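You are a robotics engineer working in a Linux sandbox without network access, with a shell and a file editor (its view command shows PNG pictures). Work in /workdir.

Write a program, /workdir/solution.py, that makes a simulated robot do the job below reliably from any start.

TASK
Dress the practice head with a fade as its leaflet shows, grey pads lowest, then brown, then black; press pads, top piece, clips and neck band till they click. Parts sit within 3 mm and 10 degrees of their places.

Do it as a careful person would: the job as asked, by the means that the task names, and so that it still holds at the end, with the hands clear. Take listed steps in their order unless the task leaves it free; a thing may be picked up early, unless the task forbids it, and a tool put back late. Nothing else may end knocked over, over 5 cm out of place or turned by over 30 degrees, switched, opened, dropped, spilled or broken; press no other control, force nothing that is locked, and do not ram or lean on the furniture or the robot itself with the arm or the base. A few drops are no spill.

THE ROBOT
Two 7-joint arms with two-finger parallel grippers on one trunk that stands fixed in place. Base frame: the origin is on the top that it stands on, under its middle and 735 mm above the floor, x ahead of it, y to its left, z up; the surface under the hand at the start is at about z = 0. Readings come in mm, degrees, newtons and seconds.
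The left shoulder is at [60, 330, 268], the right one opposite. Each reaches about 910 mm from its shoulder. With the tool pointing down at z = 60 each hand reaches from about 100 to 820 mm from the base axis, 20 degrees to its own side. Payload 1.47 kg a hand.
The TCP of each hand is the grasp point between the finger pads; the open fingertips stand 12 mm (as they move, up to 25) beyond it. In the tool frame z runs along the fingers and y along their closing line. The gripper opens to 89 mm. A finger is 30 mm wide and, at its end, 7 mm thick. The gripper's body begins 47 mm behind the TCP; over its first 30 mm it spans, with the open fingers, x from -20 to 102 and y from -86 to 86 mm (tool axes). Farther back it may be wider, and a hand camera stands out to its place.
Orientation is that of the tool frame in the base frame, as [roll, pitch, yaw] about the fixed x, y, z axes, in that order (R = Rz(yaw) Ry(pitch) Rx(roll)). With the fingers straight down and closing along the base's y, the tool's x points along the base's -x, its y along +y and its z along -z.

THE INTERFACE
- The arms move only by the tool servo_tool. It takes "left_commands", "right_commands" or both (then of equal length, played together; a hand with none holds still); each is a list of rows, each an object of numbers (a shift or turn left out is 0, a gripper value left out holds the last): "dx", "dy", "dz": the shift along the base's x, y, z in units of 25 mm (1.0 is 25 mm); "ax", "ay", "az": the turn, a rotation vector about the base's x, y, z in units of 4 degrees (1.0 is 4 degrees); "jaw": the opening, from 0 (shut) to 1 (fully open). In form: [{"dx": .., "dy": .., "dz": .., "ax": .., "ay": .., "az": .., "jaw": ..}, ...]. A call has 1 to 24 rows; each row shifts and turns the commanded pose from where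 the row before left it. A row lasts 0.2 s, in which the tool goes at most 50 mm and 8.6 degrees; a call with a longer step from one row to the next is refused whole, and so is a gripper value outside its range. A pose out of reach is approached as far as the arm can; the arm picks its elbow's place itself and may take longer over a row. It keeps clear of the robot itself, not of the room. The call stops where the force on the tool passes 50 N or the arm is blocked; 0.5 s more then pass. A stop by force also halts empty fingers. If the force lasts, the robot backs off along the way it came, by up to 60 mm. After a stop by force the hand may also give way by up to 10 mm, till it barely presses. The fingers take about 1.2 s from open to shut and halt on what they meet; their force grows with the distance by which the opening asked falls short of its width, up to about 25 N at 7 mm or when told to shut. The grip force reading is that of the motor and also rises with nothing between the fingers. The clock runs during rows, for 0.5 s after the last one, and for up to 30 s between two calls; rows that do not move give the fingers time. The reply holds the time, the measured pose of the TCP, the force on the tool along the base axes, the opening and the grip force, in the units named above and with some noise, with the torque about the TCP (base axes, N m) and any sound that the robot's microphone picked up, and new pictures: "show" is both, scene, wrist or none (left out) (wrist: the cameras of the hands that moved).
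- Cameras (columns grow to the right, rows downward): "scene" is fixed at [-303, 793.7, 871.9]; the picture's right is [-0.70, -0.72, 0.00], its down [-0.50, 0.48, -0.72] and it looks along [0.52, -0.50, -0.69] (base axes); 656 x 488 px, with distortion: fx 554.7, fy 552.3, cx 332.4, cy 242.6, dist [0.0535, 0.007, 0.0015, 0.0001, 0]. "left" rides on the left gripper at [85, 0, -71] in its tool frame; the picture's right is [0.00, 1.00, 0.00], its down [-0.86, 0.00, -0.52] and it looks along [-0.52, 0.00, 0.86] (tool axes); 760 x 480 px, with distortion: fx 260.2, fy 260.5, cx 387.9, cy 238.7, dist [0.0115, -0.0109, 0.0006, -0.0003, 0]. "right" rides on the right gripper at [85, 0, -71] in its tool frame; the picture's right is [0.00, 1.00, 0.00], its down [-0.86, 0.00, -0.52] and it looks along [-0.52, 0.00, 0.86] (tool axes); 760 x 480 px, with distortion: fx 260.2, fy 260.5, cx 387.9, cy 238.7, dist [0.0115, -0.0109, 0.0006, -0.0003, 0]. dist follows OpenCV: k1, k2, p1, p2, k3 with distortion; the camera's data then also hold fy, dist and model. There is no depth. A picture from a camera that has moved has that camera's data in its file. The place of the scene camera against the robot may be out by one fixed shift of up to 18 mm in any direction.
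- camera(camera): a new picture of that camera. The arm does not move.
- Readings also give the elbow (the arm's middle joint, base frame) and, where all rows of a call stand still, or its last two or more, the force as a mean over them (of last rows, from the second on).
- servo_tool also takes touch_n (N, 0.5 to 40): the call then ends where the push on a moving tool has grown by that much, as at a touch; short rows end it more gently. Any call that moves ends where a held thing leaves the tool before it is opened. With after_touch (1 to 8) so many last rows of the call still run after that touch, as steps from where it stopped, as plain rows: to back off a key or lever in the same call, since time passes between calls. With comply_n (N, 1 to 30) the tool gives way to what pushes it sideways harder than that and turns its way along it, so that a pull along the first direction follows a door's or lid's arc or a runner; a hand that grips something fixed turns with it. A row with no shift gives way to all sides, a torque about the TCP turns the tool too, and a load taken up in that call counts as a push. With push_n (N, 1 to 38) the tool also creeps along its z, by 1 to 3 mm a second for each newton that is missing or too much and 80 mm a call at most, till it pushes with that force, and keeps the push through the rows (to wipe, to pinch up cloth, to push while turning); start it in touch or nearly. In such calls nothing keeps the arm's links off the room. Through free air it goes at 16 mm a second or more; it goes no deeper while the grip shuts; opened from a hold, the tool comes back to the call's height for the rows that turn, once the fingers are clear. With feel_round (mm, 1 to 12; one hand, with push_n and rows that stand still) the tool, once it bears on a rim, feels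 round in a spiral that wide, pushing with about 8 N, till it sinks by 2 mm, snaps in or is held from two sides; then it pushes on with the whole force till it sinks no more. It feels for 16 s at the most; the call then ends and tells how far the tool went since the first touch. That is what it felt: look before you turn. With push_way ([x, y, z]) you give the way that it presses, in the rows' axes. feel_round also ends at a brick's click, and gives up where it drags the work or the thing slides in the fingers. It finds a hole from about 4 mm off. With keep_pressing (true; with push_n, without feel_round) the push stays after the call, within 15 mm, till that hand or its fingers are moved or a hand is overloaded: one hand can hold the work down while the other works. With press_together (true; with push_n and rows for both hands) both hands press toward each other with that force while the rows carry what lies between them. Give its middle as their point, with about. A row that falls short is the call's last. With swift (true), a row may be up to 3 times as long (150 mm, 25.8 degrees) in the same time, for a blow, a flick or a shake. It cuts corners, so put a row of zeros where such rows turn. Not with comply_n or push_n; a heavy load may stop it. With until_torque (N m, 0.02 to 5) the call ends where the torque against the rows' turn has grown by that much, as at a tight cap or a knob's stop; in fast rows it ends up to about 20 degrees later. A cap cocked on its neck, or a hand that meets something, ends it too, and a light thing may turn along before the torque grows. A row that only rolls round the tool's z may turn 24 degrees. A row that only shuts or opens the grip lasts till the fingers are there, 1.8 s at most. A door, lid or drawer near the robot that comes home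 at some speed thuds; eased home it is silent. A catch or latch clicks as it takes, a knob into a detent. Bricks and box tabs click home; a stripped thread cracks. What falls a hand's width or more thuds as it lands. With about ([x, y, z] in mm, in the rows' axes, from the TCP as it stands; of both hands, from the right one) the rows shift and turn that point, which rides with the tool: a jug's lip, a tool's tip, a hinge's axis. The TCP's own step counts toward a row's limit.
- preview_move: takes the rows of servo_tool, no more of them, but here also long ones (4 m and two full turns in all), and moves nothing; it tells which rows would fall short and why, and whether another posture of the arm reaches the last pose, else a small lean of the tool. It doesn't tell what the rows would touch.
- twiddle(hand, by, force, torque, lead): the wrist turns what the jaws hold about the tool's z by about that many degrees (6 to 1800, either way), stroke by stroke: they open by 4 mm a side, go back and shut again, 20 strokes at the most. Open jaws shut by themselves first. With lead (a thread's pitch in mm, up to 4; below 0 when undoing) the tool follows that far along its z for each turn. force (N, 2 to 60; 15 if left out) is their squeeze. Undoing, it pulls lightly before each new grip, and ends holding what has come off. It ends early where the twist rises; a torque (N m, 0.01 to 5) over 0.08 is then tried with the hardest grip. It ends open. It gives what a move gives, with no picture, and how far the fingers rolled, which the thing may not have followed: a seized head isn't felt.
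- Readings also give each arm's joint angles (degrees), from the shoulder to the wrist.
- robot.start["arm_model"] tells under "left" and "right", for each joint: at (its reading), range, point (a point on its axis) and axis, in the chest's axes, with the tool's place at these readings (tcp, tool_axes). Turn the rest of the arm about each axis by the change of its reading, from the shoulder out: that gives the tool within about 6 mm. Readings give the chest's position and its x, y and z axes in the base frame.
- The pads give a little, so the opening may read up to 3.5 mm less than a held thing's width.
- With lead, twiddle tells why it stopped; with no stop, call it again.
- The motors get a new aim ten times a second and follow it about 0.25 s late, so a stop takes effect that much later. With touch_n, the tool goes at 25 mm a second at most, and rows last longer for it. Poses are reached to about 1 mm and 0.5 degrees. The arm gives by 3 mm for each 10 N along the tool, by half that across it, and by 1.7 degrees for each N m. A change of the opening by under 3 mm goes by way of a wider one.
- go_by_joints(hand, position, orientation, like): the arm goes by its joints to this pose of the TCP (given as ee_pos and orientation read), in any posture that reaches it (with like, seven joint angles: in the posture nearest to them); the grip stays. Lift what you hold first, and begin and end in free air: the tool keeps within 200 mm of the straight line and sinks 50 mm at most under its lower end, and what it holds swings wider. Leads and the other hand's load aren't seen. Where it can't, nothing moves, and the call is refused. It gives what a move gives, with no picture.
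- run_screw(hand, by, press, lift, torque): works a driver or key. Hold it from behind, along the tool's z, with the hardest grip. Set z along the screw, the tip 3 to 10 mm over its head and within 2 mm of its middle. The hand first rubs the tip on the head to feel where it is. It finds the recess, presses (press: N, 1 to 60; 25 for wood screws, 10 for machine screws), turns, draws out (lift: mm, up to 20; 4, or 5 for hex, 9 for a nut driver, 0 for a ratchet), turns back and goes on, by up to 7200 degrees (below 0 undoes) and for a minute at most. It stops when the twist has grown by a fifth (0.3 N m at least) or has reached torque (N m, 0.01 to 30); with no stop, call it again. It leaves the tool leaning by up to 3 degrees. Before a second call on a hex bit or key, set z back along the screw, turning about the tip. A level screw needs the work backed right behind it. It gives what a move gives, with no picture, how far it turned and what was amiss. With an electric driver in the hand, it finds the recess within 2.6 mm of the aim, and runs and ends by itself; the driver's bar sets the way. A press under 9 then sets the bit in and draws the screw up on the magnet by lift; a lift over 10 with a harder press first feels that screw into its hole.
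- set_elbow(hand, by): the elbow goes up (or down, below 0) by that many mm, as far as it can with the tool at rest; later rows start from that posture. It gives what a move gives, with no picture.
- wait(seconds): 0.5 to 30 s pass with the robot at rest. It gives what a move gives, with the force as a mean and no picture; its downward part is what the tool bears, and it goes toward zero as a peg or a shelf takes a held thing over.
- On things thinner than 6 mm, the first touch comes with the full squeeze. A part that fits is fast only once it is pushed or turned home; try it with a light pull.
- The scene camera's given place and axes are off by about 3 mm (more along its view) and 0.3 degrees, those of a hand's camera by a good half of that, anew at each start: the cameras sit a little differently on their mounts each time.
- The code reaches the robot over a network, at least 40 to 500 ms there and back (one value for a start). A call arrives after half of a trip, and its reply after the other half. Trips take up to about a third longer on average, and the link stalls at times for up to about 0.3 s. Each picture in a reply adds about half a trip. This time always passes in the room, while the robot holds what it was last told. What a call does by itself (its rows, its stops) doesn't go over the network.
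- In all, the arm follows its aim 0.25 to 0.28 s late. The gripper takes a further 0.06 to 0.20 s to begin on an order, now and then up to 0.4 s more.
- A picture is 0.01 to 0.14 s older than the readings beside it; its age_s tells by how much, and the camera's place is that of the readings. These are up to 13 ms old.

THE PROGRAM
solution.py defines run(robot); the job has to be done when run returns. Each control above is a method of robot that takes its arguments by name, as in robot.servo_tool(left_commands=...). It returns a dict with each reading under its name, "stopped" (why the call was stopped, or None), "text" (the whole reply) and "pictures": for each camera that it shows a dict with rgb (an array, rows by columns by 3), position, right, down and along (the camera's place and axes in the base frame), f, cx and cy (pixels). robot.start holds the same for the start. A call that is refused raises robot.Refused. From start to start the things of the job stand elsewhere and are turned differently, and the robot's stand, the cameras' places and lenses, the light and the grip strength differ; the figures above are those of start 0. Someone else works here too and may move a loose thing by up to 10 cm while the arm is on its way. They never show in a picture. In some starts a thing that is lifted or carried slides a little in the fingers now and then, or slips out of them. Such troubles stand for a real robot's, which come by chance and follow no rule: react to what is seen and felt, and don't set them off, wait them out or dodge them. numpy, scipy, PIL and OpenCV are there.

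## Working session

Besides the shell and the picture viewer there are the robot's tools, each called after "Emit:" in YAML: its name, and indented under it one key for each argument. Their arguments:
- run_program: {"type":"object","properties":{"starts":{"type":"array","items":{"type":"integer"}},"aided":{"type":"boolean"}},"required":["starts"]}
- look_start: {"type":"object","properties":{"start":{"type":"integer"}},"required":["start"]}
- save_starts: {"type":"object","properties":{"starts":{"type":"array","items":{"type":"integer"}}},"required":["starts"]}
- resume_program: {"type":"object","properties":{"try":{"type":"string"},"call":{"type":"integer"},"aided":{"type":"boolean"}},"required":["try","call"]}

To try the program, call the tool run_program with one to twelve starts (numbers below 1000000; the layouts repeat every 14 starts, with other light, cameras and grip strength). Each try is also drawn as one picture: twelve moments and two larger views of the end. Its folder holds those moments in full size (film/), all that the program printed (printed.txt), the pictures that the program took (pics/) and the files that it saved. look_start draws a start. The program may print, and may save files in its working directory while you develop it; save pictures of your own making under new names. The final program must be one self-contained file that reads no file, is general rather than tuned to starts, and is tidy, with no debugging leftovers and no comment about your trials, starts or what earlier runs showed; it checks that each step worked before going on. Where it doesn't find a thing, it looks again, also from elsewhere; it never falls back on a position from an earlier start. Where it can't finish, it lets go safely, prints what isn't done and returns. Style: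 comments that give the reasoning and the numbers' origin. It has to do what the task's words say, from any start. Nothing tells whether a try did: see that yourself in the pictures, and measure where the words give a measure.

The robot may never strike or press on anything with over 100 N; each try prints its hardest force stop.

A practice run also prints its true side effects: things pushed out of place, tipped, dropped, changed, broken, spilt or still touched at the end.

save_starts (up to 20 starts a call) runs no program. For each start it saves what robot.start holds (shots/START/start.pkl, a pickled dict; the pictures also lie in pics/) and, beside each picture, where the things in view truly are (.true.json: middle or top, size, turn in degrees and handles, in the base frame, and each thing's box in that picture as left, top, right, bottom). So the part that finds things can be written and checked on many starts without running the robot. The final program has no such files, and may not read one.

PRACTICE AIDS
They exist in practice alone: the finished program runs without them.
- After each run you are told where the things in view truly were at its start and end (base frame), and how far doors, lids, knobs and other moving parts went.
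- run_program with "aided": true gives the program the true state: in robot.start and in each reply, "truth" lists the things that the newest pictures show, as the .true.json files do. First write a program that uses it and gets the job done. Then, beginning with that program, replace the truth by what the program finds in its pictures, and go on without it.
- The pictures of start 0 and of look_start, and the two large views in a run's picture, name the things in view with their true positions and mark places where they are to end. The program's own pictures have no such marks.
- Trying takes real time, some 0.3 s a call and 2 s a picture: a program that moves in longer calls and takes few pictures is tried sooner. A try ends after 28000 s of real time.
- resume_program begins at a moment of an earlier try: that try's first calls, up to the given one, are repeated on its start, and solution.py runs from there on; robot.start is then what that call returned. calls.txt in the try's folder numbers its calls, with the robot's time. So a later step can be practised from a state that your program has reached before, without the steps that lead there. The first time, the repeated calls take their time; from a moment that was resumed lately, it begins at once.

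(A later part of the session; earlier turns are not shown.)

```bash
cd /workdir && cat prog/30_camera* prog/35_fit* prog/40_head*
```

```text
# ------------------------------------------------------------------------------------ pictures

# A hand camera in its tool frame, from the robot's data; columns: right, down, along, place.
MOUNT = np.array([[0, -0.856, -0.517, 85], [1, 0, 0, 0], [0, -0.517, 0.856, -71], [0, 0, 0, 1.0]])


class View:
    """A picture with its camera; `skew` is how the camera truly sits against its given place."""

    def __init__(self, picture, skew=np.eye(4), gap=None, arms=None):
        self.rgb = np.asarray(picture["rgb"], np.float32)
        self.focal = np.array([picture["f"], picture.get("fy", picture["f"])])
        self.middle = np.array([picture["cx"], picture["cy"]])
        self.dist = np.array(picture.get("dist", np.zeros(5)), float)
        self.given = shift(*picture["position"])
        axes = np.column_stack([picture["right"], picture["down"], picture["along"]])
        self.given[:3, :3] = Rotation.from_matrix(axes).as_matrix()
        self.pose = self.given @ skew
        self.tool = self.given @ inverse(MOUNT)
        self.gap, self.arms = gap, arms  # the fingers' opening, and balls round the arms

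    @property
    def place(self):
        return self.pose[:3, 3]

    def tones(self):
        """Log lightness, warmth (red over blue) and rose (both over green): a change of the light
        only adds a constant to each."""
        mix = np.float32([[1 / 3, 1, 0.5], [1 / 3, 0, -1], [1 / 3, -1, 0.5]])
        return np.log(self.rgb + 12) @ mix

    def slope(self):
        """How fast the tones change at each pixel."""
        tones = blur(self.tones, 0.5) * np.float32([1, 0.7, 1])
        return norm(np.gradient(tones, axis=(0, 1)), axis=(0, 3))

    def detail(self):
        """The lightness without its shading and without most of the camera's grain."""
        return blur(self.tones[..., 0], 0.6) - blur(self.tones[..., 0], 1.6)

    def project(self, points, pose=None):
        local = carry(inverse(self.pose if pose is None else pose), points)
        # Points behind the camera or far off its axis are kept outside the picture: the
        # distortion polynomial would fold them back into it.
        xy = local[..., :2] / np.maximum(local[..., 2:], 1e-3)
        xy = xy / np.maximum(1, norm(xy, axis=-1, keepdims=True) / 2.0)
        x, y = xy[..., 0], xy[..., 1]
        k1, k2, p1, p2, k3 = self.dist
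        rr = x * x + y * y
        radial = 1 + rr * (k1 + rr * (k2 + rr * k3))
        bent = np.stack([x * radial + 2 * p1 * x * y + p2 * (rr + 2 * x * x),
                         y * radial + 2 * p2 * x * y + p1 * (rr + 2 * y * y)], -1)
        return bent * self.focal + self.middle

    def rays(self, pixels):
        """The unit directions in which these pixels look."""
        flat = (np.asarray(pixels, float).reshape(-1, 1, 2) - self.middle) / self.focal
        flat = cv2.undistortPoints(flat, np.eye(3), self.dist)[:, 0]
        ways = np.c_[flat, np.ones(len(flat))] @ self.pose[:3, :3].T
        return ways / norm(ways, axis=1, keepdims=True)

    def at_height(self, pixel, height):
        way = self.rays(pixel)[0]
        return self.place + way * (height - self.place[2]) / way[2]

    def shadow(self, pieces, grow=0):
        """The mask of the pixels that these convex pieces cover."""
        mask = np.zeros(self.rgb.shape[:2], np.uint8)
        for piece in pieces:
            if carry(inverse(self.pose), piece)[:, 2].max() > 0:
                hull = cv2.convexHull(np.round(self.project(piece)).astype(np.int32))
                cv2.fillConvexPoly(mask, hull, 1)
        return cv2.dilate(mask, disc(grow)) if grow else mask

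    def own_hand(self, grow=3):
        """The pixels that the camera's own gripper covers."""
        pieces = [] if self.gap is None else carry(self.tool, gripper_pieces(self.gap))
        return self.shadow(pieces, grow)


def disc(radius):
    return cv2.getStructuringElement(cv2.MORPH_ELLIPSE, (2 * radius + 1,) * 2)


def blur(image, sigma):
    return cv2.GaussianBlur(image, (0, 0), sigma)


def sample(image, pixels, outside=0):
    pixels = np.asarray(pixels, np.float32)
    return cv2.remap(image, pixels[..., 0], pixels[..., 1], cv2.INTER_LINEAR,
                     borderValue=(outside,) * 3)


class Grid:
    """A map of a level rectangle: rows run along the base's x, columns along its y."""

    def __init__(self, low, high, step):
        self.low, self.step = np.array(low, float), step
        self.xy = np.stack(np.meshgrid(np.arange(low[0], high[0], step),
                                       np.arange(low[1], high[1], step), indexing="ij"), -1)
        self.shape = self.xy.shape[:2]

    def at(self, height):
        return np.dstack([self.xy, np.full(self.shape, float(height))])


# ---------------------------------------------------------------------------- fitting outlines

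def outline(view, pieces, pose, spacing=2.0):
    """Points along the silhouette of a shape that stands at a pose, in the shape's own frame,
    with the outward normals there in the picture."""
    flat = view.project(carry(pose, pieces))
    origin, far = flat.min((0, 1)) - 3, flat.max((0, 1)) + 3
    zoom = min(4.0, 1500 / (far - origin).max())
    mask = np.zeros(np.ceil((far - origin) * zoom).astype(int)[::-1], np.uint8)
    edges = []
    for index, corners in enumerate(flat):
        hull = cv2.convexHull(corners.astype(np.float32), returnPoints=False).ravel()
        cv2.fillConvexPoly(mask, np.round((corners[hull] - origin) * zoom).astype(np.int32), 1)
        edges.append(np.c_[np.full(len(hull), index), hull, np.roll(hull, -1)])
    piece, a, b = np.concatenate(edges).T
    way = flat[piece, b] - flat[piece, a]
    ends = np.cumsum(norm(way, axis=1))
    marks = np.arange(spacing / 2, ends[-1], spacing)
    edge = np.searchsorted(ends, marks)
    piece, a, b, way = piece[edge], a[edge], b[edge], way[edge]
    length = norm(way, axis=1, keepdims=True)
    share = 1 - (ends[edge] - marks)[:, None] / length
    normals = way[:, ::-1] * [1, -1] / length
    # A piece's edge belongs to the silhouette where no other piece lies just outside it.
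    beyond = np.round((flat[piece, a] + share * way - origin) * zoom + 1.8 * normals).astype(int)
    free = mask[beyond[:, 1], beyond[:, 0]] == 0
    points = pieces[piece, a] * (1 - share) + pieces[piece, b] * share
    return points[free], normals[free]


def profiles(image, pixels, normals, reach):
    """The picture along each normal, from inside to outside, in quarter pixels."""
    steps = np.arange(-reach, reach + 0.01, 0.25)
    return steps, sample(image, pixels[:, None] + normals[:, None] * steps[:, None], np.nan)


def steepest_fall(image, pixels, normals, reach, least):
    """Where along each normal the picture falls most; NaN if by under `least` per pixel."""
    steps, values = profiles(image, pixels, normals, reach)
    fall = -4 * gaussian_filter1d(values, 2, axis=1, order=1, mode="nearest")
    at = np.nan_to_num(fall).argmax(1)
    return np.where((fall.max(1) > least) & (abs(steps[at]) < reach - 0.6), steps[at], np.nan)


def outermost_edge(slope, pixels, normals, reach):
    """Where along each normal the outermost sharp edge lies. Hair is full of edges and the table
    has none; a shadow's border is told apart by being as steep 2 px farther out."""
    steps, values = profiles(slope, pixels, normals, reach + 1.5)
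    values = gaussian_filter1d(values, 1.5, axis=1, mode="nearest")
    here = values[:, 1:-8]
    jump = here - values[:, 9:]
    peak = ((here >= values[:, :-9]) & (here > values[:, 2:-7])
            & (jump > np.maximum(0.03, 0.3 * jump.max(1, keepdims=True))))
    return np.where(peak.any(1), np.where(peak, steps[1:-8], -np.inf).max(1), np.nan)


class Edges:
    """Points of a shape, each with the edge in a picture that it should fall on."""

    def __init__(self, view, pose, points, normals, find):
        pixels = view.project(carry(pose, points))
        offsets = find(pixels, normals) if len(points) else np.zeros(0)
        found = np.isfinite(offsets)
        self.view, self.sought = view, len(points)
        self.points, self.normals = points[found], normals[found]
        self.pixels = (pixels + normals * offsets[:, None])[found]

    def misses(self, pose, camera=None):
        """How many pixels the points lie outside their edges, with the shape at this pose."""
        pixels = self.view.project(carry(pose, self.points), camera)
        return ((pixels - self.pixels) * self.normals).sum(1)


def adjust(misses, values, spread, softness):
    """Robust Gauss-Newton steps. `spread` is how far each value is expected to be from zero;
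    misses of more than `softness` pixels count less and less."""
    spread = np.maximum(spread, 1e-4)
    for _ in range(3):
        now = misses(values)
        slopes = np.array([misses(values + step) - now for step in 0.01 * np.eye(len(values))])
        slopes /= 0.01
        weighed = slopes / (softness ** 2 + now ** 2)
        values = values - np.linalg.solve(weighed @ slopes.T + np.diag(spread ** -2.0),
                                          weighed @ now + values / spread ** 2)
    return values


# ---------------------------------------------------------------------------- finding the head

def spot_head(views):
    """The head's pose to a few mm, and how clearly it showed: the place and heading at which
    the most studs fall on white spots in tan skin."""
    grid = Grid((0, -900), (900, 900), 2.0)
    tops = np.array([carry(frame, [0, 0, 5.0]) for frame in STUD_FRAMES[:9]])
    layers = np.zeros((len(tops),) + grid.shape, np.float32)
    for view in views:
        for layer, top in zip(layers, tops):
            flat = sample(blur(view.rgb, 0.7), view.project(grid.at(top[2])))
            red, blue = flat[..., 0] + 8, flat[..., 2] + 8
            # Opening with a disc wider than a stud (11 mm) leaves the skin round it.
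            whiter = cv2.morphologyEx(blue / red, cv2.MORPH_TOPHAT, disc(5))
            lighter = cv2.morphologyEx(np.log(blue), cv2.MORPH_TOPHAT, disc(5))
            skin = blue / red - whiter < 0.8
            spot = np.clip(whiter / 0.25, 0, 1) * np.clip(lighter / 0.4, 0, 1) * skin
            np.maximum(layer, blur(spot.astype(np.float32), 1.5), out=layer)
    best = (0.0, None)
    for yaw in range(-180, 180, 3):
        steps = np.round(carry(turn("z", yaw), tops)[:, :2] / grid.step).astype(int)
        votes = sum(np.roll(layer, -step, (0, 1)) for layer, step in zip(layers, steps))
        cell = np.unravel_index(votes.argmax(), grid.shape)
        if votes[cell] / len(tops) > best[0]:
            best = (votes[cell] / len(tops), shift(*grid.xy[cell]) @ turn("z", yaw))
    return best[1], best[0]


def measure_head(views, head):
    """Fit the studs' edges in one hand's views from several sides. That gives the head's pose
    and the camera's skew together, and the share of the edges that fit within a pixel."""
    # The head stands level on the table; the camera's spread is that given for the robot.
    spread = np.array([5, 5, 0.4, 0.02, 0.02, 5, 1.7, 1.7, 2.5, 0.2, 0.2, 0.2])
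    values = np.zeros(12)
    for reach in (5, 4, 3, 3):
        pose, edges = head @ nudge(values), []
        for view in views:
            view.pose = view.given @ nudge(values[6:])
            eye = carry(inverse(pose), view.place)
            studs = [carry(frame, STUD) for frame in STUD_FRAMES
                     if frame[:3, 2] @ (eye - frame[:3, 3]) > 0.5 * norm(eye - frame[:3, 3])]
            pale = view.rgb[..., 2] - view.rgb[..., 0]  # white on tan, whatever the shading
            if studs:
                edges.append(Edges(view, pose, *outline(view, np.array(studs), pose),
                                   lambda at, normals: steepest_fall(pale, at, normals, reach, 5)))

        def misses(trial):
            return np.concatenate([e.misses(head @ nudge(trial), e.view.given @ nudge(trial[6:]))
                                   for e in edges])

        values = adjust(misses, values, spread, reach / 5)
    share = (abs(misses(values)) < 1).sum() / sum(e.sought for e in edges)
    return head @ nudge(values), nudge(values[6:]), share


def spot_leaflet(views, head):
    """The pose at which the leaflet's white margin stands out most from what lies round it."""
    grid = Grid(head[:2, 3] - [600, 850], head[:2, 3] + [600, 850], 4.0)
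    depth, half, height = LEAFLET_FACE
    # Pairs of points just inside and outside the rim, as (share of the way up the face, y).
    pairs = [((up, side * (half - 6)), (up, side * (half + 8)))
             for up in (0.2, 0.4, 0.6, 0.8) for side in (-1, 1)]
    pairs += [((inner, y), (outer, y)) for inner, outer in ((0.02, -0.03), (0.98, 1.03))
              for y in np.linspace(10 - half, half - 10, 5)]
    maps = {}
    for view in views:
        white = np.where(view.own_hand(), np.nan, np.log(view.rgb.min(2) + 10))
        for up in {point[0] for pair in pairs for point in pair}:
            maps.setdefault(up, []).append(sample(white, view.project(grid.at(up * height)), np.nan))

    def seen_at(point, yaw):
        step = carry(turn("z", yaw), [point[0] * depth, point[1], 0])[:2] / grid.step
        return np.roll(maps[point[0]], -np.round(step).astype(int), (1, 2))

    ours = carry(inverse(head), grid.at(0))[..., 1] > NEXT_JOB  # that job has a leaflet too
    best = (-np.inf, None)
    for yaw in heading(head) + np.arange(-60, 61, 2):
        votes = ours * sum(np.nansum(np.clip(seen_at(a, yaw) - seen_at(b, yaw), -0.3, 0.6), 0)
                           for a, b in pairs)
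        cell = np.unravel_index(votes.argmax(), grid.shape)
        if votes[cell] > best[0]:
            best = (votes[cell], shift(*grid.xy[cell]) @ turn("z", yaw))
    return best[1]
```

```bash
cd /workdir && cat prog/60_arm* prog/65_room*
```

```text
# ---------------------------------------------------------------------------------- kinematics

# Link lengths, as in robot.start["arm_model"]: shoulder to elbow, elbow to wrist, wrist to TCP.
UPPER_ARM = np.array([52.5, 0, 293.0])
FOREARM = np.array([-77.5, 0, 342.5])
WRIST = np.array([-76.0, 0, 247.0])

# Balls that cover the arm: link, centre in that link's frame, radius. Link 0 is the column.
ARM_BALLS = np.array([
    (0, 0, 0, -268, 66), (0, 0, 0, -225, 52), (0, 0, 0, -185, 52), (0, 0, 0, -145, 52),
    (0, -68, 0, -238, 28), (0, 0, 0, -100, 54), (0, 0, 0, -50, 58), (1, 0, -20, 0, 58),
    (2, 0, 60, 0, 56), (2, 0, 62, 50, 54), (2, 0, 58, 100, 54), (2, 0, 0, 115, 50),
    (2, 0, 0, 165, 48), (3, 0, 0, 215, 48), (3, 15, 10, 260, 52), (3, 52, 20, 293, 56),
    (4, 0, -55, 0, 54), (4, -40, -55, 45, 52), (4, -75, -48, 88, 52), (4, -77, 0, 100, 48),
    (4, -77, 0, 150, 46), (5, 0, 0, -140, 46), (5, 20, 0, -95, 44), (5, 20, 20, -50, 44),
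    (5, 0, 35, 0, 44), (6, 0, -35, 0, 48), (6, -40, -20, 0, 52), (6, -76, 0, -10, 44),
    (6, -76, 0, 35, 44), (6, -76, 0, 75, 44)], float)
BALL_LINK = ARM_BALLS[:, 0].astype(int)


def hand_balls(gap):
    """Balls that cover the gripper and its camera in the tool frame, the last 20 mm of the
    fingers left out: those go where the work is."""
    tip, inner = tip_length(gap), gap / 2
    balls = [(86, 0, -86, 24), (55, 0, -105, 16), (-40, 0, -100, 26)]
    for side in (-1, 1):
        balls += [(0, 14 * side, -135, 38), (3, 20 * side, -100, 36), (5, 26 * side, -70, 29),
                  (0, (inner + 30) * side, tip - 77, 16), (0, (inner + 17) * side, tip - 56, 17),
                  (0, (inner + 2) * side, tip - 36, 17)]
    return np.array(balls, float)


def wrap(degrees):
    return (degrees + 180) % 360 - 180


class Arm:
    """One arm's geometry. The left arm is the right one's mirror image, so its odd joints read
    the other way round; joint angles are kept here with the right arm's signs."""

    def __init__(self, start, hand):
        model = start["arm_model"][hand]
        odd = np.sign(model["axis"][0][2])
        self.sign = np.array([odd, 1, odd, 1, odd, 1, odd])
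        self.base = shift(*np.add(start["chest position"], model["point"][0]))
        self.low, self.high = np.array(model["range"]).T
        self.cover = np.c_[ARM_BALLS[:, 1:4] * [1, odd, 1], np.ones(len(ARM_BALLS))]

    def frames(self, joints):
        """The frames of the column, the six links and the tool, for each row of joint angles."""
        q = np.atleast_2d(joints).T
        steps = (turn("z", q[0]), turn("y", q[1]), turn("z", q[2]),
                 shift(*UPPER_ARM) @ turn("y", q[3]), shift(*FOREARM) @ turn("z", q[4]),
                 turn("y", q[5]), shift(*WRIST) @ turn("z", q[6] + 180))
        first = np.broadcast_to(self.base, steps[0].shape)
        return np.stack(list(itertools.accumulate(steps, np.matmul, initial=first)), 1)

    def balls(self, joints, on_tool):
        """Centres and radii of the arm's balls, followed by those given in the tool frame."""
        frames = self.frames(joints)
        arm = (frames[:, BALL_LINK, :3] @ self.cover[..., None])[..., 0]
        hand = on_tool[:, :3] @ frames[:, 7, :3, :3].transpose(0, 2, 1) + frames[:, 7, None, :3, 3]
        return np.concatenate([arm, hand], 1), np.r_[ARM_BALLS[:, 4], on_tool[:, 3]]

    def slack(self, joints):
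        """How far the tightest joint is from its end."""
        return np.minimum(joints - self.low, self.high - joints).min(-1)

    def postures(self, pose):
        """The postures that reach a pose. With the last joint fixed the wrist's place is known
        and the other six follow in closed form, so that joint is swept."""
        q7 = np.repeat(np.arange(-172.0, 173, 2), 2)
        link6 = pose @ turn("z", -q7 - 180) @ shift(*-WRIST)
        reach = link6[:, :3, 3] - self.base[:3, 3]
        upper, fore = norm(UPPER_ARM), norm(FOREARM)
        with np.errstate(invalid="ignore"):
            bend = np.arccos(((reach ** 2).sum(1) - upper ** 2 - fore ** 2) / (2 * upper * fore))
            q4 = np.degrees(bend + np.arcsin(UPPER_ARM[0] / upper) - np.arcsin(FOREARM[0] / fore))
            in4 = FOREARM + turn("y", -q4)[:, :3, :3] @ UPPER_ARM
            in6 = np.einsum("nij,ni->nj", link6[:, :3, :3], reach)
            spread = np.arccos(in4[:, 2] / np.hypot(in6[:, 0], in6[:, 2]))
        q6 = np.degrees(np.arctan2(-in6[:, 0], in6[:, 2]) + spread * np.resize([1, -1], len(q7)))
        in5 = np.einsum("nij,nj->ni", turn("y", q6)[:, :3, :3], in6)
        q5 = np.degrees(np.arctan2(0, in4[:, 0]) - np.arctan2(in5[:, 1], in5[:, 0]))
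        link3 = link6 @ turn("y", -q6) @ turn("z", -q5) @ turn("y", -q4)
        q1 = np.degrees(np.arctan2(link3[:, 1, 2], link3[:, 0, 2]))
        q2 = np.degrees(np.arccos(np.clip(link3[:, 2, 2], -1, 1)))
        q3 = np.degrees(np.arctan2(link3[:, 2, 1], -link3[:, 2, 0]))
        joints = wrap(np.r_[np.c_[q1, q2, q3, q4, q5, q6, q7],
                            np.c_[q1 + 180, -q2, q3 + 180, q4, q5, q6, q7]])
        return joints[self.slack(joints) > 3]

    def follow(self, joints, poses):
        """The postures that the arm passes when the tool goes through these nearby poses with
        the least joint motion, for several first postures at once. NaN: it can't follow."""
        joints, passed = np.atleast_2d(joints).copy(), []
        for pose in poses:
            for _ in range(3):
                frames = self.frames(joints)
                tool = frames[:, 7]
                axes = np.stack([frames[:, j + 1, :3, 2 - j % 2] for j in range(7)], 1)
                levers = tool[:, None, :3, 3] - frames[:, 1:, :3, 3]
                jacobian = np.concatenate([np.cross(axes, levers) / 300, axes], -1)
                twist = np.cross(tool[:, :3, :3], pose[:3, :3], axis=-2).sum(-1) / 2
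                error = np.c_[(pose[:3, 3] - tool[:, :3, 3]) / 300, twist]
                gram = jacobian.transpose(0, 2, 1) @ jacobian + 1e-4 * np.eye(6)
                joints += np.degrees(jacobian @ np.linalg.solve(gram, error[..., None]))[..., 0]
            passed.append(np.where(norm(error, axis=1, keepdims=True) < 0.002, joints, np.nan))
        return np.stack(passed, 1)


# ------------------------------------------------------------------------------------ the room

class Part:
    """A loose part and where it was last seen."""

    def __init__(self, kind, pose, trust=0.0):
        self.kind, self.pose = kind, pose
        self.overlap = -1.0  # of its silhouette with its colour, 0.7 to 0.9 for a true part
        self.fit = 0.0  # the share of its outline that lay on edges
        self.lead = 0.0  # by how much that was more than with the part turned end for end
        self.trust = trust  # all that together with how near the camera was
        self.measured_by = None  # the hand that has had a close look at it

    @property
    def place(self):
        return carry(self.pose, self.kind.middle)

    def distance(self, points):
        return box_distance(carry(inverse(self.pose), points), self.kind.low, self.kind.high)


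def head_distance(points):
    """Distance from the head with its hair and its stand, for points in the head's frame."""
    skull = carry(inverse(SKULL), points)
    ear = np.stack([points[..., 0], abs(points[..., 1]), points[..., 2]], -1)
    return np.min([
        norm(skull, axis=-1) - SKULL_RADIUS,
        np.maximum(norm(skull - [0, 0, 9], axis=-1) - 103, skull[..., 0] + 30),  # hair
        norm(skull - [25, 0, -45], axis=-1) - 62,  # jaw
        np.maximum(rod_distance(skull, (0, 0, 0), (0, 0, -140)) - 50, -137 - skull[..., 2]),  # neck
        rod_distance(ear, (0, 82, 100), (28, 80, 112)) - 20,
        rod_distance(points, (-147, 0, 0), (-147, 0, 88)) - 13,  # post
        box_distance(points, (-178, -52, 0), (-93, 52, 9))], 0)  # foot plate


def leaflet_distance(points):
    depth, half, height = LEAFLET_FACE
    face = (points[..., 2] * depth - points[..., 0] * height) / np.hypot(depth, height)
    return np.maximum(face, box_distance(points, (0, -half, 0), (LEAFLET_DEPTH, half, height)))


class Room:
    """What the arms have to keep clear of, apart from the table and each other."""

    def __init__(self):
        self.head = self.leaflet = None
        self.parts = []
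        self.lost_at = np.array([350.0, 0, 0])  # where a search begins
        self.fast = 0  # how many parts are latched on the head

    def listen(self, reply):
        """A part snaps as it latches and pops as it comes loose."""
        sounds = " ".join(re.findall(r"heard: (.*)", reply.get("text", "")))
        self.fast += len(re.findall(r"snap|click", sounds)) - sounds.count("pop")

    def inside(self, points):
        """How far points lie inside the edges of our stretch of the table."""
        x, y, _ = np.moveaxis(carry(inverse(self.head), points), -1, 0)
        return np.min([x - TABLE_X[0], TABLE_X[1] - x, y - NEXT_JOB, TABLE_LEFT - y], 0)

    def fixed_distance(self, points):
        # The camera mast between the arms: its foot, its bracket and its pole.
        gaps = [rod_distance(points, (0, 0, 0), (0, 0, 60)) - 55,
                box_distance(points, (-135, -35, 85), (95, 35, 130)),
                rod_distance(points, (-10, 0, 120), (-230, 0, 1000)) - 25]
        if self.head is not None:
            local = carry(inverse(self.head), points)
            gaps += [head_distance(local), TABLE_X[1] + 10 - local[..., 0],  # the wall
                     box_distance(local, (100, -2000, 0), (400, NEXT_JOB, 280)),
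                     box_distance(local, (-250, -2000, 0), (400, NEXT_JOB - 20, 70))]
        if self.leaflet is not None:
            gaps.append(leaflet_distance(carry(inverse(self.leaflet), points)) - 3)
        else:
            gaps.append(points[..., 2] - LEAFLET_FACE[2] + 300 * (points[..., 0] < 160))
        return np.min(gaps, 0)

    def distance(self, points, ignore=None):
        """`ignore` is what the hand works on: a loose part, or "head" for its tufts and clips."""
        gaps = self.fixed_distance(points)
        if self.head is not None and ignore != "head":
            crown = carry(inverse(self.head @ STUD_FRAMES[-1]), points)
            gaps = np.minimum(gaps, box_distance(crown, (-29, -26, 0), (29, 16, 45)))
        low = points[..., 2] < 150
        others = [part.distance(points[low]) for part in self.parts if part is not ignore]
        gaps[low] = np.min([gaps[low], *others], 0)
        return gaps
```

```bash
cd /workdir && cat prog/70_hand*
```

```text
# -------------------------------------------------------------------------------------- moving

class Trouble(Exception):
    """A step didn't work; the job looks again and goes on from what it finds."""


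class GiveUp(Exception):
    """The job can't be finished."""


Station = collections.namedtuple("Station", "joints merit")  # a merit of 0 leaves nothing to wish


def tip_balls(gap):
    """Balls that cover the last 20 mm of the fingers."""
    tip, inner = tip_length(gap), gap / 2
    return np.array([(x, (inner + r) * side, tip - back, r) for side in (-1, 1)
                     for x, back, r in ((-5, 4, 4), (5, 4, 4), (-8, 15, 7), (8, 15, 7))])


def leg(a, b):
    """Postures every 2 degrees along the straight way between two."""
    return np.linspace(a, b, int(abs(b - a).max() / 2) + 2)


class Planner:
    """Chooses one arm's postures and ways."""

    MARGIN = 18.0  # kept on the way: it covers the balls' fit and the arm's lag

    def __init__(self, start, name, room):
        self.name, self.room, self.arm = name, room, Arm(start, name)
        self.other = None
        self.joints = np.array(start[name + "_joint angles"]) * self.arm.sign
        self.gap = float(start[name + "_finger_gap"])
        # At rest the arm is folded and points outward, off the work.
        self.rest = np.array([115 * np.sign(self.arm.base[1, 3]), -20, 0, 115, 0, 85, 0.0])
        self.random = np.random.default_rng(0)

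    def clearance(self, joints, gap, load=None, ignore=None, other=None):
        """The least distance from anything, for each posture. `load` are more balls on the tool;
        `other` is the other arm's posture, its rest if left out."""
        on_tool = hand_balls(gap) if load is None else np.r_[hand_balls(gap), load]
        centres, radii = self.arm.balls(joints, on_tool)
        link = np.r_[BALL_LINK, np.full(len(on_tool), 7)]
        theirs, their_radii = self.other.arm.balls(
            self.other.rest if other is None else other,
            np.r_[hand_balls(self.other.gap), tip_balls(self.other.gap)])

        def between(mine, places, sizes):
            a = centres[:, mine]
            square = ((a ** 2).sum(-1)[:, :, None] + (places ** 2).sum(-1)[:, None]
                      - 2 * a @ places.transpose(0, 2, 1))
            return (np.sqrt(abs(square)) - radii[mine, None] - sizes).min((1, 2))

        moving, trunk, upper = link >= 2, link <= 1, (link == 2) | (link == 3)
        room = np.minimum(self.room.distance(centres[:, moving], ignore), centres[:, moving, 2])
        return np.min([(room - radii[moving]).min(1), between(moving, theirs, their_radii),
                       between(link >= 5, centres[:, trunk], radii[trunk]),
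                       between(link >= 6, centres[:, upper], radii[upper])], 0)

    def station(self, poses, gap, ignore=None, other=None):
        """The best posture at the last of these poses for working at the first, or None."""
        starts = self.arm.postures(poses[0])
        if len(starts):
            starts = starts[self.clearance(starts, gap, None, ignore, other) > 0]
        if not len(starts):
            return None
        ways = self.arm.follow(starts[::1 + len(starts) // 60], poses)
        ways = ways[np.isfinite(ways).all((1, 2))]
        if not len(ways):
            return None
        clear = self.clearance(ways.reshape(-1, 7), gap, None, ignore, other).reshape(len(ways), -1)
        slack = self.arm.slack(ways).min(1)
        # A stretched elbow or wrist makes the joints race; a low elbow drifts into things.
        stretch = np.minimum(ways[..., 3] - 30, abs(ways[..., 5])).min(1)
        elbow = self.arm.frames(ways[:, 0])[:, 4, 2, 3]
        merit = (np.minimum(clear.min(1), 20) + 0.3 * np.minimum(clear[:, -1], 50)
                 + 0.4 * np.minimum(slack, 30) + 0.3 * np.minimum(stretch, 20) + elbow / 50 - 64)
        # A flipped wrist, or an arm wound round its column, is a long way from all other postures.
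        merit -= 4 * (ways[:, 0, 5] < 0) + np.maximum(abs(ways[:, 0, 0] + ways[:, 0, 2]) - 130, 0) / 4
        merit[(clear.min(1) < 0) | (slack < 5)] = -np.inf
        best = np.argmax(merit - abs(ways[:, -1] - self.joints).max(1) / 40)
        return Station(ways[best, -1], merit[best]) if np.isfinite(merit[best]) else None

    def route(self, goal, gap, held=None):
        """Postures from here to the goal between which the joints can go straight. `held` are
        balls round a part in the fingers."""
        ends = np.array([self.joints, goal])
        load = tip_balls(gap) if held is None else np.r_[tip_balls(gap), held]

        def clear(joints):
            space = self.clearance(joints, gap, load, other=self.other.joints)
            if held is None:
                return space
            # A part is carried well inside the table's edges, never over the floor.
            return np.minimum(space, self.room.inside(self.arm.frames(joints)[:, 7, :3, 3]) / 8)

        at_ends = clear(ends) - 1

        def free(joints):
            # The ends may be tighter than the margin, so it builds up away from them.
            away = abs(joints[:, None] - ends).max(-1)
            return clear(joints) >= np.minimum((at_ends + away).min(1), self.MARGIN)

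        def open_leg(a, b):
            return free(leg(a, b)[::6]).all() and free(leg(a, b)).all()

        def shortened(first, *rest):
            far = max(i for i, stop in enumerate(rest) if i == 0 or open_leg(first, stop))
            return [rest[far]] + (shortened(*rest[far:]) if rest[far + 1:] else [])

        if open_leg(*ends):
            return [goal]
        # Two trees of stops grow from the ends, the shortest detours first, till they meet.
        trees = [[[ends[0]]], [[ends[1]]]]
        for spread in (15, 30, 45, 60, 80, 80):
            stops = (ends[0] + self.random.random((200, 1)) * (ends[1] - ends[0])
                     + self.random.normal(0, spread, (200, 7)))
            stops = stops[(self.arm.slack(stops) > 8) & free(stops)]
            for stop in sorted(stops, key=lambda q: norm(q - ends, axis=1).sum())[:60]:
                joined = []
                for tree in trees:
                    nearest = sorted(tree[1:], key=lambda way: norm(way[-1] - stop))[:2]
                    way = next((w for w in tree[:1] + nearest if open_leg(w[-1], stop)), None)
                    if way:
                        tree.append(way + [stop])
                        joined.append(way)
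                if len(joined) == 2:
                    return shortened(*joined[0], stop, *joined[1][::-1])
        raise Trouble(f"no free way for the {self.name} arm")

    def direct(self, goal):
        """Whether go_by_joints may take the straight way there: it wants the tool within 200 mm
        of the straight line and 50 mm at most under its lower end."""
        tools = self.arm.frames(leg(self.joints, goal))[:, 7, :3, 3]
        bow = norm(tools - np.linspace(tools[0], tools[-1], len(tools)), axis=1).max()
        return bow < 170 and tools[[0, -1], 2].min() - tools[:, 2].min() < 35


class Hand(Planner):
    """One arm with its gripper and camera."""

    def __init__(self, robot, name, room):
        super().__init__(robot.start, name, room)
        self.robot = robot
        self.skew = np.eye(4)  # how the camera truly sits
        self.head = None  # the head's pose as this hand measured it
        self.hold = None  # what it holds
        # The TCP's reading and the camera's place differ by a steady millimetre; everything is
        # measured with the camera, so its frame is used.
        tool = View(robot.start["pictures"][name]).tool
        self.bias = tool[:3, 3] - robot.start[name + "_ee_pos"]
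        self.note(robot.start)
        self.aim = self.pose

    def note(self, reply):
        def read(what):
            return np.array(reply[f"{self.name}_{what}"], float)

        self.pose = shift(*(read("ee_pos") + self.bias))
        self.pose[:3, :3] = Rotation.from_euler("xyz", read("orientation"), degrees=True).as_matrix()
        self.joints = read("joint angles") * self.arm.sign
        self.force, self.gap = read("ft_force"), float(read("finger_gap"))
        self.time = reply.get("time")  #DEV
        self.stopped, self.text = reply.get("stopped"), reply.get("text", "")
        self.room.listen(reply)

    def servo(self, rows, **options):
        self.note(self.robot.servo_tool(**{self.name + "_commands": rows}, **options))

    def move(self, *stages, gap=None, hold=0, **options):
        """Straight lines through stages of (pose, mm per row). True if it got to the end."""
        rows, aims = [], [self.aim]
        for pose, pace in stages:
            first = aims[-1]
            way = pose[:3, 3] - first[:3, 3]
            twist = six_of(pose @ inverse(first))[3:]
            count = int(max(1, np.ceil(norm(way) / pace), np.ceil(norm(twist) / 6)))
            row = dict(zip(("dx", "dy", "dz", "ax", "ay", "az"),
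                           (np.r_[way / 25, twist / 4] / count).tolist()))
            rows += [row if gap is None else {**row, "jaw": gap / 89}] * count
            aims.append(pose)
        rows += [{"dx": 0.0}] * hold
        for first in range(0, len(rows), 24):
            self.servo(rows[first:first + 24], **options)
            if self.stopped or "out of reach" in self.text:
                self.aim = self.pose
                if "row's line" in self.text:  # after a touch the aim stays on the line
                    way = way / norm(way)
                    self.aim = shift(*way * (way @ (self.pose - aims[-1])[:3, 3])) @ aims[-1]
                return False
        self.aim = aims[-1]
        return True

    def grip(self, gap):
        self.servo([{"jaw": min(gap / 89, 1.0)}])

    def let_go(self, gap):
        self.grip(gap)
        self.hold = None

    def check_hold(self):
        """Shut fingers close further once their part has slipped out."""
        if self.hold and self.gap < self.hold.grasp.width - 8:
            title, self.room.lost_at = self.hold.kind.title, self.pose[:3, 3]
            self.let_go(60)
            raise Trouble(f"the {title} slipped out of the fingers")

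    def back_off(self, *stages):
        """A move into free air, taken up again if it is stopped."""
        if not self.move(*stages):
            self.move(stages[-1])

    def feel_round(self, way):
        """Press gently and circle till the part finds its seat."""
        self.servo([{"dx": 0.0}] * 3, push_n=12, feel_round=5, push_way=way.tolist())
        self.aim = self.pose

    def travel(self, goal, alone=True):
        """Go to a posture by a free way. With `alone`, the other arm makes room first."""
        if alone:
            self.other.park()
        held = self.hold and self.hold.kind.balls_at(self.hold.pose)
        for _ in range(4):
            for stop in self.route(goal, self.gap, held):
                if not self.go(stop):
                    break
            if max(apart(self.aim, self.arm.frames(goal)[0, 7])) < 1:
                return
        raise Trouble(f"the {self.name} arm refused the way")

    def go(self, goal, halvings=3):
        """One leg by the joints, in halves if it is too long for one call. False if it is refused
        or ends with the elbow elsewhere: the way on has to be planned anew then."""
        if self.direct(goal):
            pose = self.arm.frames(goal)[0, 7]
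            angles = Rotation.from_matrix(pose[:3, :3]).as_euler("xyz", degrees=True)
            try:
                self.note(self.robot.go_by_joints(
                    hand=self.name, position=(pose[:3, 3] - self.bias).tolist(),
                    orientation=angles.tolist(), like=(goal * self.arm.sign).tolist()))
            except self.robot.Refused:
                pass
            else:
                self.aim = self.pose if self.stopped else pose
                self.check_hold()
                if self.stopped:
                    raise Trouble(f"the {self.name} arm stopped: {self.stopped}")
                elbows = self.arm.frames([self.joints, goal])[:, 4, :3, 3]
                if norm(elbows[0] - elbows[1]) > 25: print("POSTURE", self.joints, goal)  #DEV
                return norm(elbows[0] - elbows[1]) < 25
        return (halvings > 0 and self.go((self.joints + goal) / 2, halvings - 1)
                and self.go(goal, halvings - 1))

    def park(self):
        if apart(self.pose, self.arm.frames(self.rest)[0, 7])[0] > 20:
            self.travel(self.rest, alone=False)

    def look(self):
        reply = self.robot.camera(camera=self.name)
        self.room.listen(reply)
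        return self.view_of(reply)

    def view_of(self, reply):
        """This hand's picture in a reply, with balls round what it may show of the arms."""
        own, other = (hand.arm.balls(hand.joints, hand_balls(hand.gap)) for hand in (self, self.other))
        arms = np.r_[np.c_[own[0][0], own[1]][:np.sum(BALL_LINK < 6)], np.c_[other[0][0], other[1]]]
        view = View(reply["pictures"][self.name], self.skew, self.gap, arms)  #DEV
        return self.robot.keep(self, view, reply)  #DEV
        return View(reply["pictures"][self.name], self.skew, self.gap, arms)
```

```bash
cd /workdir && cat prog/75_table* prog/78_held*
```

```text
# --------------------------------------------------------------------------- finding the parts

def ramp(values, low, high):
    return np.clip((values - low) / (high - low), 0, 1)


def weighted_blur(image, weight, sigma):
    """Blur that takes in only the weighted pixels, from four times as far where there are none."""
    weight = weight.astype(np.float32)[..., None]
    both = np.concatenate([image * weight, weight], -1)
    both = blur(both, sigma) + 0.02 * blur(both, 4 * sigma) + 1e-4 * both.mean((0, 1))
    return both[..., :-1] / (both[..., -1:] + 1e-12)


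def table_in(view, room):
    """The mask of the pixels that see our stretch of the table past the fixtures and the arms."""
    height, width = view.rgb.shape[:2]
    pixels = np.stack(np.meshgrid(np.arange(1.5, width, 4), np.arange(1.5, height, 4)), -1)
    ways = view.rays(pixels)
    length = view.place[2] / np.maximum(-ways[:, 2], 0.05)
    free = (ways[:, 2] < -0.3) & (room.inside(view.place + ways * length[:, None]) > 6)
    ways, length = ways[free], length[free]
    centres, radii = view.arms[:, :3] - view.place, view.arms[:, 3] + 5
    along = ways @ centres.T
    hit = ((along > 0) & ((centres ** 2).sum(1) - along ** 2 < radii ** 2)).any(1)
    gone = np.full(len(ways), 20.0)
    for _ in range(40):  # each ray advances by as much as is surely empty
        going = np.flatnonzero(~hit & (gone < length))
        gaps = room.fixed_distance(view.place + ways[going] * gone[going, None])
        hit[going] = gaps < 2
        gone[going] += np.maximum(gaps, 6)
    free[free] = ~hit
    mask = cv2.resize(free.reshape(pixels.shape[:2]).astype(np.float32), (width, height))
    return (mask > 0.9) & (view.own_hand() == 0)


def fit_outline(view, kind, pose, frame, spread, usable, reaches=(5, 3.5, 2.5, 2.5)):
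    """Move a part till its outline lies on the picture's edges. `spread` is how far it may shift
    and turn in the axes of `frame`. Gives the pose and the share of the outline that fits."""
    if kind.name in COLOURS:
        colour = view.rgb @ np.float32(COLOURS[kind.name]) / np.median(view.rgb[::4, ::4])

        def find(pixels, normals):
            return steepest_fall(colour, pixels, normals, reach, 0.03)
    else:
        def find(pixels, normals):
            return outermost_edge(view.slope, pixels, normals, reach)

    def moved(trial):
        return frame @ nudge(trial) @ inverse(frame) @ pose

    values = np.zeros(6)
    for reach in reaches:
        points, normals = outline(view, kind.pieces, moved(values))
        pixels = view.project(carry(moved(values), points))
        shown = sample(usable.astype(np.float32), (pixels + 2 * normals)[None])[0] > 0.99
        if shown.sum() < 8:
            return pose, 0.0
        edges = Edges(view, moved(values), points[shown], normals[shown], find)
        values = adjust(lambda trial: edges.misses(moved(trial)), values, spread, reach / 4)
    return moved(values), np.exp(-edges.misses(moved(values)) ** 2 / 2).sum() / edges.sought


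COLOURS = {"orange": (1, 0, -1), "pink": (1, -1, 0), "band": (-1, 0, 1)}  # what sets them off
ON_TABLE = np.array([20, 20, 0, 0, 0, 30.0])  # how a part that lies on the table may move


class Sight:
    """What one picture shows of the loose parts."""

    def __init__(self, view, room):
        self.view, self.open = view, table_in(view, room)
        tone = view.tones
        # Fine contrast: about 0.003 on the bare table and over 0.025 on any hair.
        busy = blur(abs(view.detail), 1.2)
        bare = self.open & (cv2.dilate(busy, disc(3)) < 0.012)
        if bare.any():  # the band and the clips are smooth too, but coloured
            bare &= abs(blur(tone[..., 1], 1.5) - np.median(tone[bare, 1])) < 0.17
        table = cv2.resize(weighted_blur(tone[2::4, 2::4], bare[2::4, 2::4], 4), busy.shape[::-1])
        _, warm, rose = np.moveaxis(blur(tone, 0.7) - table, -1, 0)
        pink, band = ramp(rose, 0.15, 0.35), ramp(-warm, 0.17, 0.3)
        orange = ramp(warm, 0.5, 0.7) * (1 - pink)
        rough = cv2.erode(cv2.dilate(ramp(busy, 0.01, 0.02), disc(2)), disc(4))
        rough = rough * (1 - cv2.dilate(np.max([pink, band, orange], 0), disc(2))) * self.open
        # Against the table, grey hair is 0.15 lighter, black 0.75 darker and brown 0.3 warmer.
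        light, warm, _ = np.moveaxis(weighted_blur(tone - table, rough, 2.5), -1, 0)
        brown, dark = ramp(warm, 0.08, 0.18), ramp(-light, 0.15, 0.35)
        self.likeness = {"black": rough * (1 - brown) * dark, "brown": rough * brown,
                         "band": band, "orange": orange, "pink": pink,
                         "grey": rough * (1 - brown) * (1 - dark)}

    def shows(self, part):
        """False if the part's place is in plain view and it isn't there."""
        covered = self.view.shadow(carry(part.pose, part.kind.pieces)) > 0
        seen = covered & self.open
        return (seen.sum() < 30 + 0.5 * covered.sum()
                or self.likeness[part.kind.colour][seen].mean() > 0.4)

    def confirms(self, part):
        """Whether a part that was measured still fills its silhouette and little round it."""
        pieces, like = carry(part.pose, part.kind.pieces), self.likeness[part.kind.colour]
        if part.kind.name not in COLOURS:  # seen at a slant, hair shines and loses its colour
            like = sum(self.likeness[colour] for colour in ROWS)
        seen = (self.view.shadow(pieces) > 0) & self.open
        if seen.any() and like[seen].mean() < 0.7: print("  confirm", round(like[seen].mean(), 2), self.view.tag)  #DEV
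        return not seen.any() or like[seen].mean() > 0.4

    def parts(self):
        """The parts in the picture: each blob of a colour, the largest first, is given to the
        kind that explains it best."""
        found, unexplained = [], self.open.copy()
        for colour, like in self.likeness.items():
            kinds = [kind for kind in KINDS.values() if kind.colour == colour]
            smallest = 0.2 * min(np.prod((kind.high - kind.low)[:2]) for kind in kinds)
            blobs = blur(like, 1.0) > 0.5
            for _ in range(8):
                _, labels, stats, middles = cv2.connectedComponentsWithStats(
                    (blobs & unexplained).astype(np.uint8))
                areas = [pixels * self.scale(middle) ** 2
                         for pixels, middle in zip(stats[1:, 4], middles[1:])]
                if max(areas, default=0) < smallest:
                    break
                blob = 1 + int(np.argmax(areas))
                part = max((self.match(kind, like * unexplained, middles[blob],
                                       stats[blob, 2:4].max() // 2) for kind in kinds),
                           key=lambda match: match.overlap)
                covered = self.view.shadow(carry(part.pose, part.kind.pieces), 3) > 0
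                if part.overlap > 0.5:
                    found.append(self.settle(part))
                    unexplained &= ~covered
                else:
                    blobs &= labels != blob
        return found

    def scale(self, pixel):
        """The mm that one pixel spans on the table."""
        place = self.view.at_height(pixel, 10)
        return carry(inverse(self.view.pose), place)[2] / self.view.focal[0]

    def match(self, kind, like, pixel, play):
        """The part within `play` pixels whose silhouette overlaps best with its likeness."""
        view, best = self.view, Part(kind, None)
        place = view.at_height(pixel, kind.lying_at((0, 0), 0)[2] @ np.r_[kind.middle, 1])
        half = int(min(0.75 * norm(kind.high - kind.low) / self.scale(pixel), 200)) + 6
        corner = np.round(pixel) - half

        def window(image):
            move = np.c_[np.eye(2), play - corner]
            return cv2.warpAffine(image.astype(np.float32), move, (2 * (half + play),) * 2)

        # A hidden pixel counts a little against a pose, so that no part is put out of sight.
        like, counted = window(like), 0.3 + 0.7 * window(self.open)
        for yaw in range(0, 180 if kind.symmetric else 360, 12):
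            stamp = np.zeros((2 * half,) * 2, np.float32)
            for piece in view.project(carry(kind.lying_at(place, yaw), kind.pieces)) - corner:
                cv2.fillConvexPoly(stamp, cv2.convexHull(np.round(piece).astype(np.int32)), 1)
            ring = cv2.dilate(stamp, disc(2 + half // 10)) - stamp
            inside, area, outside = (cv2.matchTemplate(image, mask, cv2.TM_CCORR) for image, mask
                                     in ((like, stamp), (counted, stamp), (like, ring)))
            _, overlap, _, at = cv2.minMaxLoc(inside / (area + 1.5 * outside + 1))
            if overlap > best.overlap:
                best.pose = kind.lying_at(view.at_height(pixel + at - play, place[2]), yaw)
                best.overlap = overlap
        return best

    def settle(self, part):
        """Let the outline settle a part's pose, and which of its ends is the wide one."""
        kind, middle = part.kind, part.place
        fits = sorted((fit_outline(self.view, kind, kind.lying_at(middle, heading(part.pose) + end),
                                   shift(*middle), ON_TABLE, self.open)
                       for end in ((0,) if kind.symmetric else (0, 180))), key=lambda fit: -fit[1])
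        part.pose, part.fit = fits[0]
        part.lead = 1.0 if kind.symmetric else part.fit - fits[1][1]
        part.trust = part.overlap + 0.3 * part.fit - norm(middle - self.view.place) / 2000
        return part


# ----------------------------------------------------------------------- a part in the fingers

IN_FINGERS = np.array([4, 0.3, 4, 1.5, 10, 1.5])  # between flat pads it can only slide and pivot


def follow_hair(before, now, kind, held):
    """Where a piece of hair that lay at `held` in the tool frame lies in a later picture, from
    patches of its texture; and the share of the patches that agree."""
    half, play = 9, 30
    eye = carry(inverse(before.tool @ held), before.place)
    points = kind.pieces[:, 1::2].mean(1)
    outward, toward = points + [0, 0, SKULL_RADIUS], eye - points
    facing = (outward * toward).sum(1) > 0.25 * norm(outward, axis=1) * norm(toward, axis=1)
    hair = before.shadow(carry(before.tool @ held, kind.pieces)) & (1 - before.own_hand(1))
    pixels = before.project(carry(before.tool @ held, points))
    plain = facing & (sample(cv2.erode(hair, disc(half - 2)), pixels[None])[0] > 0)
    points, pixels = points[plain], pixels[plain]
    if len(points) < 4:
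        return held, 0.0
    for pixel in pixels:
        patch, window = (cv2.getRectSubPix(view.detail, (2 * size + 1,) * 2, tuple(pixel))
                         for view, size in ((before, half), (now, half + play)))
        likeness = cv2.resize(cv2.matchTemplate(window, patch, cv2.TM_CCOEFF_NORMED), None,
                              fx=5, fy=5, interpolation=cv2.INTER_CUBIC)
        pixel += (np.array(cv2.minMaxLoc(likeness)[3]) - 2) / 5 - play

    def misses(trial):
        return (now.project(carry(now.tool @ nudge(trial) @ held, points)) - pixels).ravel()

    values = np.zeros(6)
    for softness in (4, 2, 1, 0.5, 0.5):
        values = adjust(misses, values, IN_FINGERS, softness)
    return nudge(values) @ held, np.mean(norm(misses(values).reshape(-1, 2), axis=1) < 1.5)


class Hold:
    """A part in a hand. The first picture is taken while it still lies on the table, where its
    pose is known; later ones are compared with that to see how far it has slid."""

    def __init__(self, kind, grasp, pose, view):
        self.kind, self.grasp, self.view = kind, grasp, view
        self.first = self.pose = pose  # in the tool frame

    def outlined(self, view, guess):
        pose, share = fit_outline(view, self.kind, view.tool @ guess, view.tool, IN_FINGERS,
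                                  view.own_hand(1) == 0, (10, 7, 5, 3, 3))
        return inverse(view.tool) @ pose, share

    def update(self, view):
        """Follow the part in a new picture. False if it isn't recognised."""
        if self.kind.name in COLOURS:
            (was, before), (now, share) = self.outlined(self.view, self.first), self.outlined(view, self.pose)
            pose, share = now @ inverse(was) @ self.first, share / max(before, 0.3)
        else:
            pose, share = follow_hair(self.view, view, self.kind, self.first)
        self.share, self.raw = share, six_of(inverse(self.first) @ pose)  #DEV
        if share < 0.6 or max(apart(pose, self.pose)) > 1.5: print("  slid", self.raw, round(share, 2), view.tag)  #DEV
        if share > 0.5 and max(apart(pose, self.pose)) > 1.5:
            self.pose = pose
        return share > 0.5
```

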